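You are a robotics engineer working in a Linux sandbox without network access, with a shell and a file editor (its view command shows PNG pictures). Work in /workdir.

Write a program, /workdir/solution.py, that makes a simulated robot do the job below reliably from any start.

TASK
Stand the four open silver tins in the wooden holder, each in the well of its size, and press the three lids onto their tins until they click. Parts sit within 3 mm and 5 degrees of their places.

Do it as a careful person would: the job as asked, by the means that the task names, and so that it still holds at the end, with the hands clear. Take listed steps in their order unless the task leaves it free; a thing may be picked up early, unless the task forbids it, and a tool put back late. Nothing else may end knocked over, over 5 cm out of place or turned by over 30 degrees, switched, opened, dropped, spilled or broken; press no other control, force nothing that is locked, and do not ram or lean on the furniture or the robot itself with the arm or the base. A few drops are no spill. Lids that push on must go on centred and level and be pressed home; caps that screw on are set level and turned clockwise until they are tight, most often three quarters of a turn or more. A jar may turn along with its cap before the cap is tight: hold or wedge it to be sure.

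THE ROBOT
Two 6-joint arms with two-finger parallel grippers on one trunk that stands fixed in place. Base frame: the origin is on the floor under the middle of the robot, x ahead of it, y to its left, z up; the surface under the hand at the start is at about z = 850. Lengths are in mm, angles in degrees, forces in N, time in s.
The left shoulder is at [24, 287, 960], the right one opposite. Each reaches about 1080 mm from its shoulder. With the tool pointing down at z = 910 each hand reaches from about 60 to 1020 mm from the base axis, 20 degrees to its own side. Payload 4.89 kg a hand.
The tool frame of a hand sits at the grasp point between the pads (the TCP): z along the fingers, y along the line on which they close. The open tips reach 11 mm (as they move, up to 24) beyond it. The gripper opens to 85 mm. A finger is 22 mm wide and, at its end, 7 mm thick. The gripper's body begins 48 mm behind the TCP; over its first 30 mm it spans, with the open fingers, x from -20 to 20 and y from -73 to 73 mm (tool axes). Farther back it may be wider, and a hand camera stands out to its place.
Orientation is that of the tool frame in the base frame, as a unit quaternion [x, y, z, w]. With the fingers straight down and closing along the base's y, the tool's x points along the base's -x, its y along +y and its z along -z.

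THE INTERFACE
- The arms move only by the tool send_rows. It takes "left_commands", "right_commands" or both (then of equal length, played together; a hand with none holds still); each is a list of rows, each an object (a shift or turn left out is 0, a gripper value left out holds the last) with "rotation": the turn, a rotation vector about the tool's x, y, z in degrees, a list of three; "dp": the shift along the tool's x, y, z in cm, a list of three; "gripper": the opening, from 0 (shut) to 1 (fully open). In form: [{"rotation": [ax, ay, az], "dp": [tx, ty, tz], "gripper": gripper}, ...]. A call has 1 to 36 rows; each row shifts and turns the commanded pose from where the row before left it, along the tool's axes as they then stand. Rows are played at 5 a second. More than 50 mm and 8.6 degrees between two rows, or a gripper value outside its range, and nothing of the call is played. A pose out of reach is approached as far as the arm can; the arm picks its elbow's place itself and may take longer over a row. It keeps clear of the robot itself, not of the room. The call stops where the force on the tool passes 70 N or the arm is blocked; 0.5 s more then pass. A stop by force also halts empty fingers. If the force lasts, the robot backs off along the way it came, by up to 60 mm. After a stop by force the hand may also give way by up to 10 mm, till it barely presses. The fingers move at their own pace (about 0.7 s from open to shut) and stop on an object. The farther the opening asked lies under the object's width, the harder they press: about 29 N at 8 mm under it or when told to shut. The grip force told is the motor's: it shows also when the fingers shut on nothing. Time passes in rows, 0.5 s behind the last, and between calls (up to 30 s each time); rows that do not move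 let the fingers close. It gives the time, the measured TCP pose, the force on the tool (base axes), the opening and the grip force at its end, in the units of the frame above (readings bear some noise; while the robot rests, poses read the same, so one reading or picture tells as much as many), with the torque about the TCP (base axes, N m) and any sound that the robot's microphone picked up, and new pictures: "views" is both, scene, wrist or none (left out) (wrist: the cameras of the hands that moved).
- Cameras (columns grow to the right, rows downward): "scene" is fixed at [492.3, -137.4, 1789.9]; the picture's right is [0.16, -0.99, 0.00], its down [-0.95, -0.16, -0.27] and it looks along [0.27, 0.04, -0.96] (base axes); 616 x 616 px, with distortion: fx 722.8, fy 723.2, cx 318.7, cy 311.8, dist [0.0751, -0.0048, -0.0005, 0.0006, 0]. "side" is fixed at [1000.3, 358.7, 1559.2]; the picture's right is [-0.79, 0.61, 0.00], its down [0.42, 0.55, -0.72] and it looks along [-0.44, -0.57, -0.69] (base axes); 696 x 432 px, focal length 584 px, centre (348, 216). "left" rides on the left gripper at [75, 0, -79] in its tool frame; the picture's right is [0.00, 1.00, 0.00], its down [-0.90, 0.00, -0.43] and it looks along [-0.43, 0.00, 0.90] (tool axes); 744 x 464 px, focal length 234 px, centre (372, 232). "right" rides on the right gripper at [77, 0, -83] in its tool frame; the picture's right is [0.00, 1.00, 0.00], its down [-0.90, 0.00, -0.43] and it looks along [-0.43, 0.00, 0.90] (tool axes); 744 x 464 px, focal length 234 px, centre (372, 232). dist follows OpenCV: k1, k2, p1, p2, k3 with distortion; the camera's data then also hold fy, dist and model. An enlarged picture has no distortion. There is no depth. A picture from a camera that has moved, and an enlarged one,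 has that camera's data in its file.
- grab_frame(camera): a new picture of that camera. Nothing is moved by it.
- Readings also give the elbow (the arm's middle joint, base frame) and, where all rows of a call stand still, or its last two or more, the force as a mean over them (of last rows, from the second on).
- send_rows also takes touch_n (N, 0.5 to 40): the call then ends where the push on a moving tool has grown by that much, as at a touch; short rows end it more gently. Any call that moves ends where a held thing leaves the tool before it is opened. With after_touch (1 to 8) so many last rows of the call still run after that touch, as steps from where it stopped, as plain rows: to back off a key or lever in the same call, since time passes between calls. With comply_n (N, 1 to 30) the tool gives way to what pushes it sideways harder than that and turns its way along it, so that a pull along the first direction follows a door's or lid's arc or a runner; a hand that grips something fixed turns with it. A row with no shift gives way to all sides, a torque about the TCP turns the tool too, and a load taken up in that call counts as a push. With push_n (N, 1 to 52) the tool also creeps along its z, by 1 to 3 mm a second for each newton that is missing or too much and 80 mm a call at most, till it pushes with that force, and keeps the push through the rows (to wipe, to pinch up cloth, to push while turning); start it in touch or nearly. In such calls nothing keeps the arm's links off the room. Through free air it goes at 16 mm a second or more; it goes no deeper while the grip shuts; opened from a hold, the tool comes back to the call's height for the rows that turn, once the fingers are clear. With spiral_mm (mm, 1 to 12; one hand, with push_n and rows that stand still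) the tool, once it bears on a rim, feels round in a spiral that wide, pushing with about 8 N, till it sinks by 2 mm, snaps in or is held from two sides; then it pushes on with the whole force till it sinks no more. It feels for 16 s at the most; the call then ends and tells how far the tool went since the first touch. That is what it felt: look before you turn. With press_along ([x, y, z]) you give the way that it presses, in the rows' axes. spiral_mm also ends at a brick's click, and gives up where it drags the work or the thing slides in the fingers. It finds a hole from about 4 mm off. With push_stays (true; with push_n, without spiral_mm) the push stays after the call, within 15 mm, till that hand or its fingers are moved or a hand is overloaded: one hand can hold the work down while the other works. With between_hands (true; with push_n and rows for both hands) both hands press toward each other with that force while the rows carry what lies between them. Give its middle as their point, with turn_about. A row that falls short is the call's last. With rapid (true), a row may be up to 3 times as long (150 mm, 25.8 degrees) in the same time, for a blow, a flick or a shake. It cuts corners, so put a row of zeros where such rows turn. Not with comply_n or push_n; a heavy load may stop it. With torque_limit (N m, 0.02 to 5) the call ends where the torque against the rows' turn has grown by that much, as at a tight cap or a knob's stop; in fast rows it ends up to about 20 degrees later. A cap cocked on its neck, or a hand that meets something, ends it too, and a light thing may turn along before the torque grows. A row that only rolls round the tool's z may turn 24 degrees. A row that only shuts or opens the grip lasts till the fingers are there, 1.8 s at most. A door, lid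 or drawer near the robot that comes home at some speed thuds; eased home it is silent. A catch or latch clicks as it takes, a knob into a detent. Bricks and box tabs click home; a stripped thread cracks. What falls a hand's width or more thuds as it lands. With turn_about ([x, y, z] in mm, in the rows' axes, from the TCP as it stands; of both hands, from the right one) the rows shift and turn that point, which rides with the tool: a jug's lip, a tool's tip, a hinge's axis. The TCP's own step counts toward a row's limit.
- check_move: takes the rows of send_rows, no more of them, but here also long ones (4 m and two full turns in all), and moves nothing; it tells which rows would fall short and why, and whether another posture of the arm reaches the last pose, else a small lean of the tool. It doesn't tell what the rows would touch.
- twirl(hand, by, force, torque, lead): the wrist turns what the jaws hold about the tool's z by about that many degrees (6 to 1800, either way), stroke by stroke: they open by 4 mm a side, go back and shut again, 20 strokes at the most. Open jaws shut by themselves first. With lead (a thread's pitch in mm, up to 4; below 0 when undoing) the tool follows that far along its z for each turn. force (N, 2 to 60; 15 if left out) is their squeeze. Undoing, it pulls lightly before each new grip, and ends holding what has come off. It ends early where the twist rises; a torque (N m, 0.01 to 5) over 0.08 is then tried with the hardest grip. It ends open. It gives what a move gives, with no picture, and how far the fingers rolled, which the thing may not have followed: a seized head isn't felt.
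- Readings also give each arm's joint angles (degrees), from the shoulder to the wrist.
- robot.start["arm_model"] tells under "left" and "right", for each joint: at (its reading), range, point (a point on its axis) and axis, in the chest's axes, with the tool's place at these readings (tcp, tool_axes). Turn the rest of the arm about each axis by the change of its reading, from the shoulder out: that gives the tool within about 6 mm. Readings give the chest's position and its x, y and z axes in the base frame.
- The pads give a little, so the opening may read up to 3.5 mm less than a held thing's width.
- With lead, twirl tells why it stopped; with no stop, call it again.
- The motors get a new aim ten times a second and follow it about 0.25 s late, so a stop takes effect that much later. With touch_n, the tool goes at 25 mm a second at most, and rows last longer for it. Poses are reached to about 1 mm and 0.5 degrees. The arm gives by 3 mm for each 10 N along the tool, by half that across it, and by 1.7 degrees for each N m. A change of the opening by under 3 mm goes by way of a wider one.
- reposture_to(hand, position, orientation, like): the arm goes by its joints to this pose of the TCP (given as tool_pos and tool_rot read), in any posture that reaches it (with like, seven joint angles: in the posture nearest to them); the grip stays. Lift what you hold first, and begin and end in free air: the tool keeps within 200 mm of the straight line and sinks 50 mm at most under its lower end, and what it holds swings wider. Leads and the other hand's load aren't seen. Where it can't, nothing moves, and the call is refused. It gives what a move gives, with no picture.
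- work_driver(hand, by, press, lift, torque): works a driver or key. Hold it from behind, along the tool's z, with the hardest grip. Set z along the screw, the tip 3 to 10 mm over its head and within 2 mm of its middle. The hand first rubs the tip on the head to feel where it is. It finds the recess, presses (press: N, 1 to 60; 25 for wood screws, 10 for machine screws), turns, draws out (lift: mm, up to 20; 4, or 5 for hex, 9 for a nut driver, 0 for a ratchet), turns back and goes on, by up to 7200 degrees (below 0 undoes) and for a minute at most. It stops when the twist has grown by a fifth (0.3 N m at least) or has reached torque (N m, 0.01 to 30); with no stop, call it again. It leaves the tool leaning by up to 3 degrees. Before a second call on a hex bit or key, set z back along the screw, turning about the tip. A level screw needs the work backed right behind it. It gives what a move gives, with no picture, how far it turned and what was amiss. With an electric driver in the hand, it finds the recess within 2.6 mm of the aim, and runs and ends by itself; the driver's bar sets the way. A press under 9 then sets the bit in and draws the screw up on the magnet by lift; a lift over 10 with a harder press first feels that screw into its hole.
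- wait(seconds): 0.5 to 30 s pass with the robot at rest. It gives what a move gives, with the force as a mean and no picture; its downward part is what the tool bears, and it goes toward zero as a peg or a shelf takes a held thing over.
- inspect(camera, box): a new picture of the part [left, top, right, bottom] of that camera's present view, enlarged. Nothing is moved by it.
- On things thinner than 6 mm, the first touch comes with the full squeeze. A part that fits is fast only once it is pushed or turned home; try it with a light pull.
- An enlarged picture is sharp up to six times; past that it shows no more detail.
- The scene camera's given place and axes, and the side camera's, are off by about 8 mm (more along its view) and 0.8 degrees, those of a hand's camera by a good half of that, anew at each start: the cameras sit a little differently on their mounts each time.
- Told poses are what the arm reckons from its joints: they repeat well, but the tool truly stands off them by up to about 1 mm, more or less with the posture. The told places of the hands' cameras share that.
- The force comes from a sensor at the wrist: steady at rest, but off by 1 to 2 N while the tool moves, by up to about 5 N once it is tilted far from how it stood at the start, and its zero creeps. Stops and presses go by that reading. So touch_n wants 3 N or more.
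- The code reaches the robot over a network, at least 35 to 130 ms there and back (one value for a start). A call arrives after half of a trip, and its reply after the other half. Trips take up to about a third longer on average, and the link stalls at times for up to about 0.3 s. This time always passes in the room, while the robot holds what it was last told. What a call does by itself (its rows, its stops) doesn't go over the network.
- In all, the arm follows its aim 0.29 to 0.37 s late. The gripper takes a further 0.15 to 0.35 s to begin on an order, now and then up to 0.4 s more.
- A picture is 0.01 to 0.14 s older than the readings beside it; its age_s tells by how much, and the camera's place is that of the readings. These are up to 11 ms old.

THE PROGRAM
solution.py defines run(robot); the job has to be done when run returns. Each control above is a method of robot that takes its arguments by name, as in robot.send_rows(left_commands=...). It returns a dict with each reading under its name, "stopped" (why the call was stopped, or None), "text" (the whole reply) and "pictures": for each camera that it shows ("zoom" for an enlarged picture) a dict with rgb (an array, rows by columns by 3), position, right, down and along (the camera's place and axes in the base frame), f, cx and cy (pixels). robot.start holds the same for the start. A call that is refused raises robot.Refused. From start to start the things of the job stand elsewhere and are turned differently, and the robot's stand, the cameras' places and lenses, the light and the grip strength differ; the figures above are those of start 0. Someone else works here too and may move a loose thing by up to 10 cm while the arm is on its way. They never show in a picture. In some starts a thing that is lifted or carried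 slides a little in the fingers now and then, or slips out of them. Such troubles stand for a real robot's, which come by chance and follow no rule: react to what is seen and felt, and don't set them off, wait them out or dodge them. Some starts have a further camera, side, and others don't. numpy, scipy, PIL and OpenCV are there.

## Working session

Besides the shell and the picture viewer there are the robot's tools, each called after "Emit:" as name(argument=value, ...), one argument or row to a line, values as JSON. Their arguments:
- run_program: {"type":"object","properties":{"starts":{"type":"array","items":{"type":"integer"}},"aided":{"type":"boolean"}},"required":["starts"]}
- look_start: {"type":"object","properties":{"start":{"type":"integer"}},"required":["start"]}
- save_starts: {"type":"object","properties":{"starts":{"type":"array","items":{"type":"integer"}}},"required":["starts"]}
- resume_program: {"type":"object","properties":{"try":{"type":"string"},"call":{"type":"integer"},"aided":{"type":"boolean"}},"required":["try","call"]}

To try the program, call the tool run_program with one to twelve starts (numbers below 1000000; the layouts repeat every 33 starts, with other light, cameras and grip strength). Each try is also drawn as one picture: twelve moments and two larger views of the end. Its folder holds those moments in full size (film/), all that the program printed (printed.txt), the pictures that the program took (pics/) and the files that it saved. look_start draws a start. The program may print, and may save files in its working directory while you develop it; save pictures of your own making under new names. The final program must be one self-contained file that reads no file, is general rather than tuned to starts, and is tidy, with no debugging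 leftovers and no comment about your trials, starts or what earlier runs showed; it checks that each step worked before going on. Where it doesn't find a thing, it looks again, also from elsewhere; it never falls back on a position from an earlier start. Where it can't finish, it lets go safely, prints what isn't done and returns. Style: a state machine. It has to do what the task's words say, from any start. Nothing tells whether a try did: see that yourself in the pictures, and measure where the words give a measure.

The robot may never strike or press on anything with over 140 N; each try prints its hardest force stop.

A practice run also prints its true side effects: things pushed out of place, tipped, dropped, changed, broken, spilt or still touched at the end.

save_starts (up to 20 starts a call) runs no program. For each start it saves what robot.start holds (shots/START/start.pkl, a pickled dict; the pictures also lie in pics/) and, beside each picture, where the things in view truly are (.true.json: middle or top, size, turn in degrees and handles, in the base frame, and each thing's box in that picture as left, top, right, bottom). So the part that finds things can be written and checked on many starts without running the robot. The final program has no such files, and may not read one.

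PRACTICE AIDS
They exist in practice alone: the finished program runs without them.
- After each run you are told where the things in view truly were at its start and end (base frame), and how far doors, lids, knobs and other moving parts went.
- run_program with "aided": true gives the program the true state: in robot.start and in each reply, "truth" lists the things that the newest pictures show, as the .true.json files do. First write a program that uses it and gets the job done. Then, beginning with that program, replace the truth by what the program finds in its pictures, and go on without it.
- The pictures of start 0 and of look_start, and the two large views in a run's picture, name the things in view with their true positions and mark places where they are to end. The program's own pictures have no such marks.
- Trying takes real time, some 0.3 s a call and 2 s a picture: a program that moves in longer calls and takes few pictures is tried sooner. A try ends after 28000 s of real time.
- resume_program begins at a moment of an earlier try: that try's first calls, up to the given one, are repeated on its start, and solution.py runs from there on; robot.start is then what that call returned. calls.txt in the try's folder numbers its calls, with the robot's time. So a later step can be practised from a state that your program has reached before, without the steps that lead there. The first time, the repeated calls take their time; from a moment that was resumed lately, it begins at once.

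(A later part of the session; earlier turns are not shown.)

View /workdir/pics/a.png

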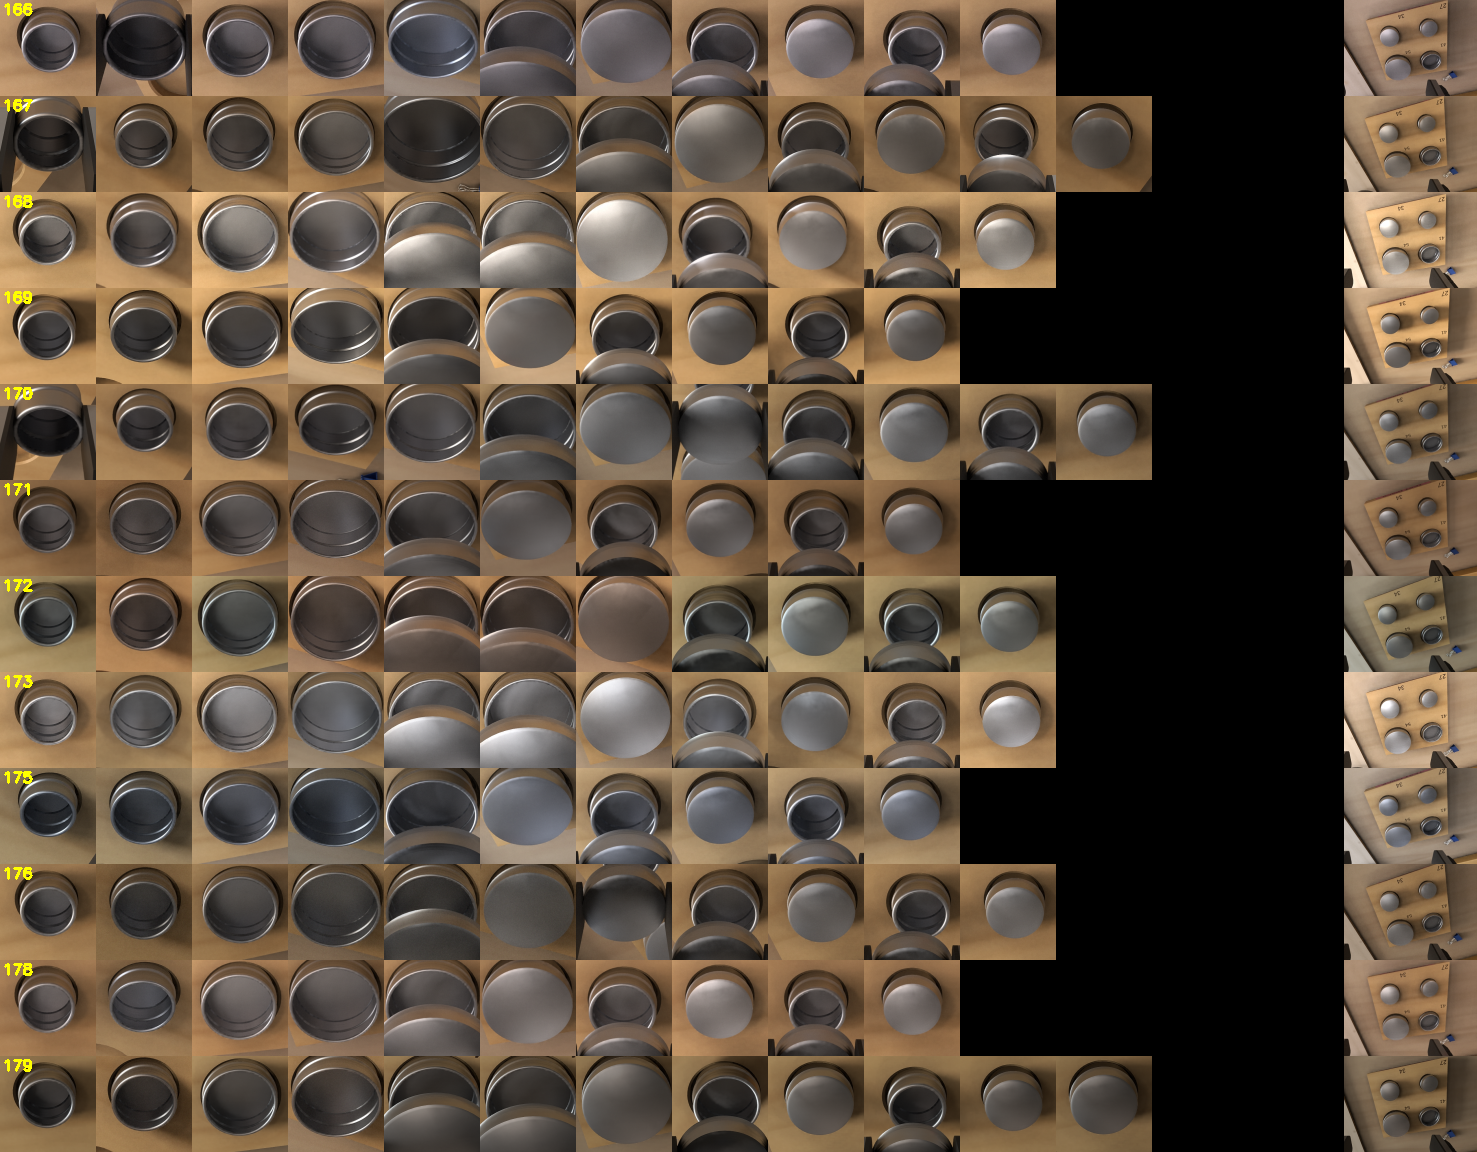

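```bash
cd /workdir && ls -d runs/038_* && d=$(ls -d runs/038_*168) && ls $d $d/film && cat $d/printed.txt && grep -n -i click $d/calls.txt | head; tail -5 $d/calls.txt | cut -c1-300
```

```text
runs/038_start166
runs/038_start167
runs/038_start168
runs/038_start169
runs/038_start170
runs/038_start171
runs/038_start172
runs/038_start173
runs/038_start175
runs/038_start176
runs/038_start178
runs/038_start179
runs/038_start168:
calls.txt
film
film.png
pics
printed.txt
solution.py

runs/038_start168/film:
00_0s.png
01_26s.png
02_44s.png
03_70s.png
04_92s.png
05_123s.png
06_146s.png
07_183s.png
08_218s.png
09_272s.png
10_321s.png
11_376s.png
All four tins stand in their wells, and the lids are on.
210 369.6 s send_rows
211 369.7 s inspect
212 371.4 s send_rows
213 371.4 s inspect
214 376.1 s send_rows
```

```bash
cd /workdir && cat solution.py | sed -n 1,520p
```

```text
"""Stand four open tins in their wells in the wooden holder and press the three lids on.

Everything is found with the hand cameras, which are first calibrated on the robot's own fingers.
Lengths are in mm, angles in degrees and forces in N; poses are in the base frame.
"""
import math
from collections import Counter
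from contextlib import suppress
from copy import deepcopy
from dataclasses import dataclass, field, replace
from enum import Enum, auto
from functools import cached_property
from itertools import product

import cv2
import numpy as np
from scipy.ndimage import distance_transform_edt, gaussian_filter1d, map_coordinates
from scipy.optimize import least_squares, linear_sum_assignment
from scipy.spatial.transform import Rotation

# ---------------------------------------------------------------------------------------------
# The things of the job
# ---------------------------------------------------------------------------------------------

TABLE_Z = 850.0
BOARD_Z = TABLE_Z + 12.0
HOLDER_Z = TABLE_Z + 22.0
WELL_FLOOR_Z = HOLDER_Z - 8.5
HOLDER_HALF = 72.0
WELL_PLAY = 0.9             # a well's radius less its tin's
HOME_RANGE = 7.0            # a part that is seen level this near to its well's middle can only be in or on it
LID_RISE = 1.0              # a lid that is home stands this far above its tin's rim
BOWL_RADIUS, BOWL_Z = 52.0, BOARD_Z + 56.0
MAGNET_Z = TABLE_Z + 46.0
UP = np.array([0.0, 0.0, 1.0])


@dataclass(frozen=True)
class Kind:
    size: str
    is_lid: bool
    radius: float           # where the fingers hold it
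    height: float
    face_radius: float      # of the silver disc that it shows from above

    def __str__(self):
        return f"{self.size} {'lid' if self.is_lid else 'tin'}"


TINS = {"tiny": Kind("tiny", False, 13.4, 21.0, 13.1), "small": Kind("small", False, 16.7, 21.0, 16.4),
        "medium": Kind("medium", False, 20.2, 19.0, 20.0), "large": Kind("large", False, 26.7, 24.0, 26.6)}
LIDS = {"large": Kind("large", True, 28.4, 10.0, 27.4), "small": Kind("small", True, 18.3, 10.0, 17.2),
        "tiny": Kind("tiny", True, 15.0, 10.0, 13.9)}
KINDS = [*TINS.values(), *LIDS.values()]    # in this order, few open tins in the holder can swallow a dropped part
WELLS = {"large": (36.0, -36.0), "medium": (36.0, 36.0), "small": (-36.0, -36.0), "tiny": (-36.0, 36.0)}


@dataclass
class Part:
    """A tin or lid: its middle, and the axis that points up when it stands the right way."""
    kind: Kind
    centre: np.ndarray
    axis: np.ndarray = field(default_factory=UP.copy)
    misfit: float = 0.0

    @property
    def tilt(self):
        return angle_between(self.axis, UP)

    @property
    def top(self):
        return self.centre + self.axis * self.kind.height / 2

    @property
    def foot(self):
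        return self.centre - self.axis * self.kind.height / 2

    @property
    def is_level(self):
        return not 3 < self.tilt < 177

    @property
    def opens_upward(self):
        return (self.axis[2] > 0) != self.kind.is_lid

    @property
    def face_radius(self):
        """Of the disc that it shows from above when it is level."""
        return self.kind.face_radius + (0.6 if self.kind.is_lid and self.opens_upward else 0.0)

    @property
    def half_height(self):
        """How far it extends above and below its middle."""
        cos = abs(self.axis[2])
        return self.kind.height / 2 * cos + self.kind.radius * math.sqrt(max(0.0, 1 - cos * cos))

    def outline(self, margin=0.0):
        ring = circle(self.axis, 24) * (self.kind.radius + margin)
        return np.vstack([self.top + self.axis * margin + ring, self.foot - self.axis * margin + ring])

    def covers(self, place):
        return flat_distance(self.centre, place) < self.kind.radius + 6

    def depth(self, points):
        """How deep points lie in or under it."""
        across = np.linalg.norm((points - self.centre)[..., :2], axis=-1)
        return np.minimum(self.kind.radius - across, self.centre[2] + self.half_height - points[..., 2])

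    def moved(self, rotation, shift):
        return replace(self, centre=rotation @ self.centre + shift, axis=rotation @ self.axis)


@dataclass
class Holder:
    centre: np.ndarray      # of its top face
    yaw: float

    def place(self, xy):
        xy = np.asarray(xy, float)
        return self.centre + np.concatenate([xy, np.zeros(xy.shape[:-1] + (1,))], -1) @ turn(UP, self.yaw).T

    def well(self, size):
        return self.place(WELLS[size])

    def home(self, kind):
        """A part as it is to end."""
        top = WELL_FLOOR_Z + TINS[kind.size].height + (LID_RISE if kind.is_lid else 0.0)
        return Part(kind, np.array([*self.well(kind.size)[:2], top - kind.height / 2]))

    def corners(self):
        return self.place(HOLDER_HALF * np.array([[1, 1], [-1, 1], [-1, -1], [1, -1]]))


# ---------------------------------------------------------------------------------------------
# Geometry
# ---------------------------------------------------------------------------------------------

def unit(v):
    return v / np.linalg.norm(v, axis=-1, keepdims=True)


def angle_between(a, b):
    return math.degrees(math.acos(np.clip(unit(a) @ unit(b), -1, 1)))


def turn(axis, degrees):
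    return Rotation.from_rotvec(np.asarray(axis, float) * math.radians(degrees)).as_matrix()


def heading(degrees):
    return np.array([math.cos(math.radians(degrees)), math.sin(math.radians(degrees)), 0.0])


def bearing(v):
    return math.degrees(math.atan2(v[1], v[0]))


def wrap(degrees):
    return (degrees + 180.0) % 360.0 - 180.0


def flat_distance(a, b):
    return math.hypot(a[0] - b[0], a[1] - b[1])


def square_to(axis):
    """Two unit vectors square to an axis (or to each of several axes)."""
    helper = np.where(np.abs(axis[..., 2:]) > 0.9, [0.0, 1.0, 0.0], UP)
    first = unit(np.cross(helper, axis))
    return first, np.cross(axis, first)


def circle(axis, count):
    first, second = square_to(axis[..., None, :])
    angles = np.linspace(0, 2 * np.pi, count, endpoint=False)[:, None]
    return np.cos(angles) * first + np.sin(angles) * second


def lattice(xs, ys, zs):
    return np.stack(np.meshgrid(xs, ys, zs, indexing="ij"), -1).reshape(-1, 3).astype(float)


def disc_kernel(diameter):
    return cv2.getStructuringElement(cv2.MORPH_ELLIPSE, (diameter, diameter))


# ---------------------------------------------------------------------------------------------
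# Seeing
# ---------------------------------------------------------------------------------------------

SILVER = 0.33               # the tint of the tins; the table's is 0, the board's about 0.16, the holder's -0.27
ASKEW_MISFIT = 0.27         # what a leaning or tipped part explains worse than this is something else
OPENING_SHADE = 0.72        # seen from the side, a tin's inside is darker than the table by more than this


class View:
    """A picture with its camera's pose. Its layers are tint (blue over red, against the table's)
    and light (brightness); both are logarithms, and NaN where the picture is hidden."""

    def __init__(self, picture, origin, axes, table_tint=0.0, table_light=0.0):
        rgb = cv2.GaussianBlur(picture["rgb"].astype(np.float32), (0, 0), 1.0) + 8.0
        self.tint = np.log(rgb[..., 2] / rgb[..., 0]) - np.float32(table_tint)
        self.light, self.table_light = np.log(rgb.mean(2)), table_light
        self.origin, self.axes = origin, axes
        self.focal, self.middle = picture["f"], np.array([picture["cx"], picture["cy"]]) - 0.5

    def pixels(self, points):
        local = (points - self.origin) @ self.axes
        return self.middle + self.focal * local[..., :2] / np.maximum(local[..., 2:], 1.0)

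    def sample(self, layer, points):
        px = self.pixels(points)
        return map_coordinates(layer, [px[..., 1], px[..., 0]], order=1, cval=np.nan)

    def sees(self, points):
        return np.isfinite(self.sample(self.tint, np.atleast_2d(points)))

    def hide(self, points):
        """Blank what lies behind the convex body that these points span."""
        mask = np.zeros(self.tint.shape, np.uint8)
        px = np.clip(self.pixels(points), -5000, 5000).round().astype(np.int32)
        cv2.fillConvexPoly(mask, cv2.convexHull(px), 1)
        self.tint[mask > 0] = self.light[mask > 0] = np.nan

    def onto(self, points, z):
        """Slide points along their lines of sight to a height."""
        rays = points - self.origin
        return self.origin + rays * (z - self.origin[2]) / rays[..., 2:]

    def edges(self, layer, points, outward, span, least):
        """Near each point, where the layer falls most steeply going outward; and whether that place
        could be seen and whether it has an edge of at least that slope per mm."""
        offsets = np.linspace(-span - 0.5, span + 0.5, 61)
        step = offsets[1] - offsets[0]
        profiles = self.sample(layer, points[:, None] + offsets[None, :, None] * outward[:, None])
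        seen = np.isfinite(profiles).all(1)
        slopes = -gaussian_filter1d(np.nan_to_num(profiles), max(1.0, 0.25 / step), axis=1, order=1, mode="nearest")
        rows, best = np.arange(len(points)), slopes[:, 2:-2].argmax(1) + 2
        before, peak, after = slopes[rows, best - 1], slopes[rows, best], slopes[rows, best + 1]
        fine = np.clip(0.5 * (before - after) / np.minimum(before - 2 * peak + after, -1e-9), -1, 1)
        found = points + outward * (offsets[best] + step * fine)[:, None]
        return found, seen, seen & (peak / step > least)


class Grid:
    """A rectangle of the table, seen from above."""

    def __init__(self, low, high, step):
        self.low, self.step = np.array(low, float), step
        self.xs, self.ys = (np.arange(a, b, step) for a, b in zip(low, high))
        self.shape = len(self.xs), len(self.ys)

    def points(self, z):
        return lattice(self.xs, self.ys, [z]).reshape(*self.shape, 3)

    def cells(self, points):
        index = np.round((points[..., :2] - self.low) / self.step).astype(int)
        return tuple(np.clip(index[..., k], 0, self.shape[k] - 1) for k in (0, 1))

    def mask(self, points):
        """The cells under the convex body that these points span."""
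        mask = np.zeros(self.shape, np.uint8)
        corners = np.round((points[:, :2] - self.low) / self.step).astype(np.int32)[:, ::-1]
        cv2.fillConvexPoly(mask, cv2.convexHull(np.ascontiguousarray(corners)), 1)
        return mask > 0


WORK_AREA = Grid((380, -620), (1080, 560), 2.0)


def silver_share(view, grid, z):
    """From above: 0 on the ground around, 1 on bright metal, NaN where hidden."""
    tint = view.sample(view.tint, grid.points(z))
    hidden = ~np.isfinite(tint)
    filled = cv2.GaussianBlur(np.where(hidden, 0.0, tint).astype(np.float32), (0, 0), 0.6)
    bridged = np.where(hidden, 1.0, cv2.medianBlur(filled, 5)).astype(np.float32)
    ground = np.clip(cv2.morphologyEx(bridged, cv2.MORPH_OPEN, disc_kernel(int(72 / grid.step) | 1)), 0, SILVER - 0.13)
    return np.where(hidden, np.nan, (filled - ground) / (SILVER - ground))


def round_spots(view):
    """The middles (at a tin's height) and radii of the circles around which the tint falls outward, however faintly."""
    points, radii = WORK_AREA.points(BOARD_Z + 8), np.arange(11.0, 33.0, 1.5)
    tint = view.sample(view.tint, points)
    slopes = np.nan_to_num(np.gradient(tint))
    slopes /= np.hypot(*slopes) + 0.012
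    offsets = np.mgrid[-18:19, -18:19] * WORK_AREA.step
    distances, scores = np.maximum(np.hypot(*offsets), 1.0), []
    for radius in radii:
        ring = np.maximum(0.0, 1 - np.abs(distances - radius) / 2.5)
        scores.append(-sum(cv2.filter2D(slope, -1, ring * offset / distances / ring.sum())
                           for slope, offset in zip(slopes, offsets)))
    best, sizes, spots = np.max(scores, axis=0), radii[np.argmax(scores, axis=0)], []
    best[~(cv2.blur(np.nan_to_num(tint), (7, 7)) > 0.2 * SILVER)] = 0
    while best.max() > 0.42:
        cell = np.unravel_index(best.argmax(), best.shape)
        spots.append((points[cell], sizes[cell]))
        best[np.linalg.norm(points - points[cell], axis=-1) < sizes[cell]] = 0
    return spots


def silver_spots(view):
    """The middles (at a tin's height) and radii of the silver patches that could be a tin or lid."""
    z = BOARD_Z + 8
    mask = (np.nan_to_num(silver_share(view, WORK_AREA, z)) > 0.55).astype(np.uint8)
    mask = cv2.morphologyEx(cv2.morphologyEx(mask, cv2.MORPH_CLOSE, disc_kernel(3)), cv2.MORPH_OPEN, disc_kernel(3))
    depth = cv2.distanceTransform(mask, cv2.DIST_L2, 5) * WORK_AREA.step
    points, spots = WORK_AREA.points(z), []
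    while depth.max() > 5.0:
        cell = np.unravel_index(depth.argmax(), depth.shape)
        radius = float(depth[cell])
        near = np.linalg.norm(points - points[cell], axis=-1) < 1.3 * radius + 5
        if radius < 35:
            spots.append((points[near & (mask > 0)].mean(0), radius))
        depth[near] = 0
    return spots


@dataclass
class Disc:
    centre: np.ndarray
    radius: float
    share: float            # how much of the outline that is in sight lies on the circle
    coverage: float         # and how much of the whole outline does
    axis: np.ndarray = field(default_factory=UP.copy)


def fit_disc(views, centre, radius, spans):
    """Fit a level circle to the outline of a silver face. A single view leaves its height as given."""
    state, outward = np.array([*centre, radius]), circle(UP, 72)
    free = np.array([1.0, 1.0, len(views) > 1, 1.0])

    def misses(change, traces):
        middle, size = (state + change * free)[:3], state[3] + change[3]
        return np.concatenate([np.linalg.norm(view.onto(points, middle[2]) - middle, axis=1) - size
                               for view, points in traces])

    for span in spans:
        traces, in_sight = [], 0
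        for view in views:
            found, seen, good = view.edges(view.tint, state[:3] + state[3] * outward, outward, span, 0.012)
            if good.sum() < 24:
                return None
            traces.append((view, found[good]))
            in_sight += seen.sum()
        fit = least_squares(misses, np.zeros(4), args=(traces,), loss="cauchy", f_scale=0.15 + 0.08 * span)
        state = state + fit.x * free
        if not 8 < state[3] < 34 or np.linalg.norm(state[:3] - centre) > 30:
            return None
    on_circle = np.sum(np.abs(fit.fun) < 0.25 + 0.0015 * np.linalg.norm(views[0].origin - state[:3]))
    return Disc(state[:3], state[3], on_circle / in_sight, on_circle / (len(views) * len(outward)))


def openness(views, disc, kind):
    """Above 1 for an open mouth, whose wall and floor make a step in the shading; below -1 for a smooth face.
    The step is sought inside the rounded edge, and as far in as the depth of this kind of part can put it."""
    insets, least_step = (np.linspace(2.5, 6, 8), 0.047) if kind.is_lid else (np.linspace(4, 12, 17), 0.064)
    points = disc.centre + circle(disc.axis, 48)[:, None] * (disc.radius - insets)[None, :, None]
    profiles = np.concatenate([view.sample(view.light, points) for view in views])
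    smooth = np.vander(insets, 2)
    steps = np.ptp(profiles - profiles @ smooth @ np.linalg.pinv(smooth), axis=1)
    in_sight = np.isfinite(steps)
    if in_sight.mean() < 0.7:
        return 0.0
    return math.log(np.percentile(steps[in_sight], 70) / least_step + 1e-6) / 0.18


def is_silver(views, disc, contrast=0.04):
    """Whether a disc is bluer than the table and, by this contrast, than what lies around it, but not blue or black."""
    ring = circle(disc.axis, 48)
    inner, outer = (np.nanmedian([view.sample(view.tint, disc.centre + ring * radius) for view in views])
                    for radius in (disc.radius - 3, disc.radius + 5))
    rings = disc.centre + ring[:, None] * (disc.radius - np.arange(1, 8, 2))[None, :, None]
    light = np.nanpercentile([view.sample(view.light, rings) - np.nanmedian(view.light) for view in views], 75)
    return max(0.3 * SILVER, outer + contrast) < inner < 2 * SILVER and light > -1.0


def meeting_point(first, a, second, b):
    """Where the lines of sight through a and b come closest, and the gap between them there."""
    u, v = unit(a - first.origin), unit(b - second.origin)
    s, t = np.linalg.lstsq(np.stack([u, -v], 1), second.origin - first.origin, rcond=None)[0]
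    p, q = first.origin + s * u, second.origin + t * v
    return (p + q) / 2, float(np.linalg.norm(p - q))


def paired_spots(first, second, find_spots):
    """The places and radii of the spots that both views show."""
    partners = find_spots(second)
    for a, radius in find_spots(first):
        matches = [meeting_point(first, a, second, b) for b, _ in partners]
        matches = [(gap, point) for point, gap in matches if gap < 7 and TABLE_Z - 15 < point[2] < TABLE_Z + 65]
        if matches:
            yield min(matches, key=lambda match: match[0])[1], radius


def silver_things(first, second):
    """The level discs that two views show, and the places of the other silver things."""
    discs, others = [], []
    for find_spots in (round_spots, silver_spots):
        for point, radius in paired_spots(first, second, find_spots):
            if any(flat_distance(point, disc.centre) < disc.radius + 6 for disc in discs):
                continue
            fits = [fit_disc([first, second], point, start, (5.0, 2.5, 1.5)) for start in (radius, radius + 4)]
            disc = max(filter(None, fits), key=lambda fit: fit.share, default=None)
            if disc and disc.share > 0.7 and is_silver([first, second], disc):
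                discs = [other for other in discs if flat_distance(disc.centre, other.centre) > 5] + [disc]
            elif find_spots is silver_spots:
                others.append(point)
    return discs, others


def resting_heights(kind, place, holder):
    """The heights at which the underside of a level part can rest at a place."""
    if not holder or np.abs((place - holder.centre) @ turn(UP, holder.yaw))[:2].max() > HOLDER_HALF:
        return [TABLE_Z, BOARD_Z]
    heights = [HOLDER_Z]
    for size, tin in TINS.items():
        miss = flat_distance(place, holder.well(size))
        if size == kind.size and miss < HOME_RANGE:
            return [holder.home(kind).foot[2]]
        if miss < tin.radius - kind.radius + 6:
            heights.append(WELL_FLOOR_Z)
        if miss < tin.radius and kind.is_lid:
            heights.append(WELL_FLOOR_Z + tin.height)
    return heights


def level_parts(views, disc, holder):
    """What a level disc could be, each with its misfit: any tin or lid, either way up."""
    doubt = min(6.0, max(0.0, (0.88 - disc.coverage) / 0.07) ** 2)
    for kind, way_up in product(KINDS, (1, -1)):
        tops = np.add(resting_heights(kind, disc.centre, holder), kind.height)
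        top = tops[np.abs(tops - disc.centre[2]).argmin()]
        face = np.mean([view.onto(disc.centre, top) for view in views], axis=0)
        part, mouth = Part(kind, face - UP * kind.height / 2, UP * way_up), openness(views, disc, kind)
        part.misfit = (doubt + ((disc.radius - part.face_radius) / 0.6) ** 2 + ((top - disc.centre[2]) / 3.0) ** 2
                       + np.clip(1 - mouth if part.opens_upward else 1 + mouth, 0, 3) ** 2 + 2.0 * (way_up < 0))
        yield part


def pinpoint(part, view):
    """A level part that is expected within a few mm, as a near view shows it; None if it isn't there."""
    face = part.centre + UP * part.kind.height / 2
    disc = fit_disc([view], face, part.face_radius, (5.0, 2.0, 1.0))
    if not disc or disc.share < 0.5 or abs(disc.radius - part.face_radius) > 1.0:
        return None
    is_other_way_up = openness([view], disc, part.kind) * (1 if part.opens_upward else -1) < -0.8
    return replace(part, centre=part.centre + disc.centre - face, axis=-part.axis if is_other_way_up else part.axis)


def clash(points, others):
    """How deep points lie in the table and in or under other parts, on average."""
    return np.clip([TABLE_Z - points[..., 2], *(other.depth(points) for other in others)], 0, 3).sum(0).mean(-1)


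def fit_leaning(views, kind, place, others):
    """Find the pose of a part that leans or lies on something, by the outline of its upper face."""
    def likeness(tops, axes, gap):
        rings, edges = circle(axes, 28), []
        inner, outer = (tops[:, None] + rings * (kind.face_radius + offset) for offset in (-gap, gap))
        for view in views:
            tint = view.sample(view.tint, inner)
            step = np.abs(view.sample(view.light, inner) - view.sample(view.light, outer))
            step += 2 * np.maximum(0.0, tint - view.sample(view.tint, outer))
            edges.append(np.nan_to_num(np.tanh(step / (0.12 + 0.1 * gap)) * np.clip((tint - 0.05) / 0.12, 0, 1)))
        down = axes[:, None] * np.resize([0.15, 0.5, 0.85, 0.5], (28, 1)) * kind.height
        return np.mean(edges, axis=(0, 2)) - clash(tops[:, None] + rings * 0.9 * kind.radius - down, others) ** 2

    random = np.random.default_rng(1)
    tops = place + random.uniform([-24, -24, -14], [24, 24, 18], (30000, 3))
    axes = unit(UP + random.normal(0, [0.6, 0.6, 0], tops.shape))
    for gap in (3.0, 2.5, 2.0, 1.6, 1.3, 1.0, 0.8, 0.7, 0.7):
        best = np.argsort(-likeness(tops, axes, gap))[:int(40 * gap ** 2)].repeat(10)
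        tops = tops[best] + random.normal(0, 0.45 * gap, (len(best), 3))
        axes = unit(axes[best] + random.normal(0, 0.5 * gap / kind.radius, tops.shape))
    scores = likeness(tops, axes, gap)
    face = Disc(tops[scores.argmax()], kind.face_radius, scores.max(), scores.max(), axes[scores.argmax()])
    way_up = 1 if (openness(views, face, kind) > 0) != kind.is_lid else -1
    misfit = 2 * (0.95 - face.coverage) + (not is_silver(views, face, contrast=-math.inf))
    return Part(kind, face.centre - face.axis * kind.height / 2, face.axis * way_up, misfit)


def surface(kind, centres, axes):
    """For each pose of a part, points on it with their normals, areas, and whether they lie in its opening."""
    ring = circle(UP, 20)
    points = [ring * kind.radius + UP * kind.height * z for z in (-0.375, -0.125, 0.125, 0.375)]
    normals, areas = [ring] * 4, [np.pi * kind.radius * kind.height / 40] * 4
    for end in (1, -1):
        points += [ring * kind.radius * math.sqrt(share) + UP * end * kind.height / 2 for share in (0.17, 0.5, 0.83)]
        normals += [np.tile(UP * end, (20, 1))] * 3
        areas += [np.pi * kind.radius ** 2 / 60] * 3
    points, normals = np.vstack(points), np.vstack(normals)
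    frames = np.stack([*square_to(axes), axes], 1)
    opening = normals[:, 2] == (-1 if kind.is_lid else 1)
    return centres[:, None] + points @ frames, normals @ frames, np.repeat(areas, 20), opening


def opening_shade(views, part):
    """Positive if the end that should be open looks dark, negative if it looks bright, 0 if it is out of sight."""
    outward = -part.axis if part.kind.is_lid else part.axis
    ring = circle(outward, 12) * part.kind.radius
    points = part.centre + outward * part.kind.height / 2 + np.vstack([0.3 * ring, 0.6 * ring])
    darkness = np.array([np.nanmedian(view.light) - np.median(view.sample(view.light, points)) for view in views])
    facing = np.array([max(0.0, unit(view.origin - part.centre) @ outward - 0.15) for view in views])
    return float(np.nansum(facing * (darkness - OPENING_SHADE + 0.3 * outward[2])))


def is_black(views, part):
    """Whether more of a part's outside looks black than bright metal ever does."""
    points, normals, areas, opening = surface(part.kind, part.centre[None], part.axis[None])
    facing = np.array([np.maximum(0.0, -np.sum(unit(points - view.origin) * normals, -1)) for view in views])
    light = np.array([view.sample(view.light, points) - view.table_light for view in views])
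    weights = areas * ~opening * facing
    return weights[light < -1.0].sum() > 0.15 * weights[np.isfinite(light)].sum()


def fit_tipped(views, kind, place, others):
    """Find the pose of a part that has tipped over, by its silver patch. Its walls are mirrors: they look silver
    where they reflect the ceiling and like wood where they reflect the table."""
    grid = Grid(place[:2] - 90, place[:2] + 90, 1.0)
```

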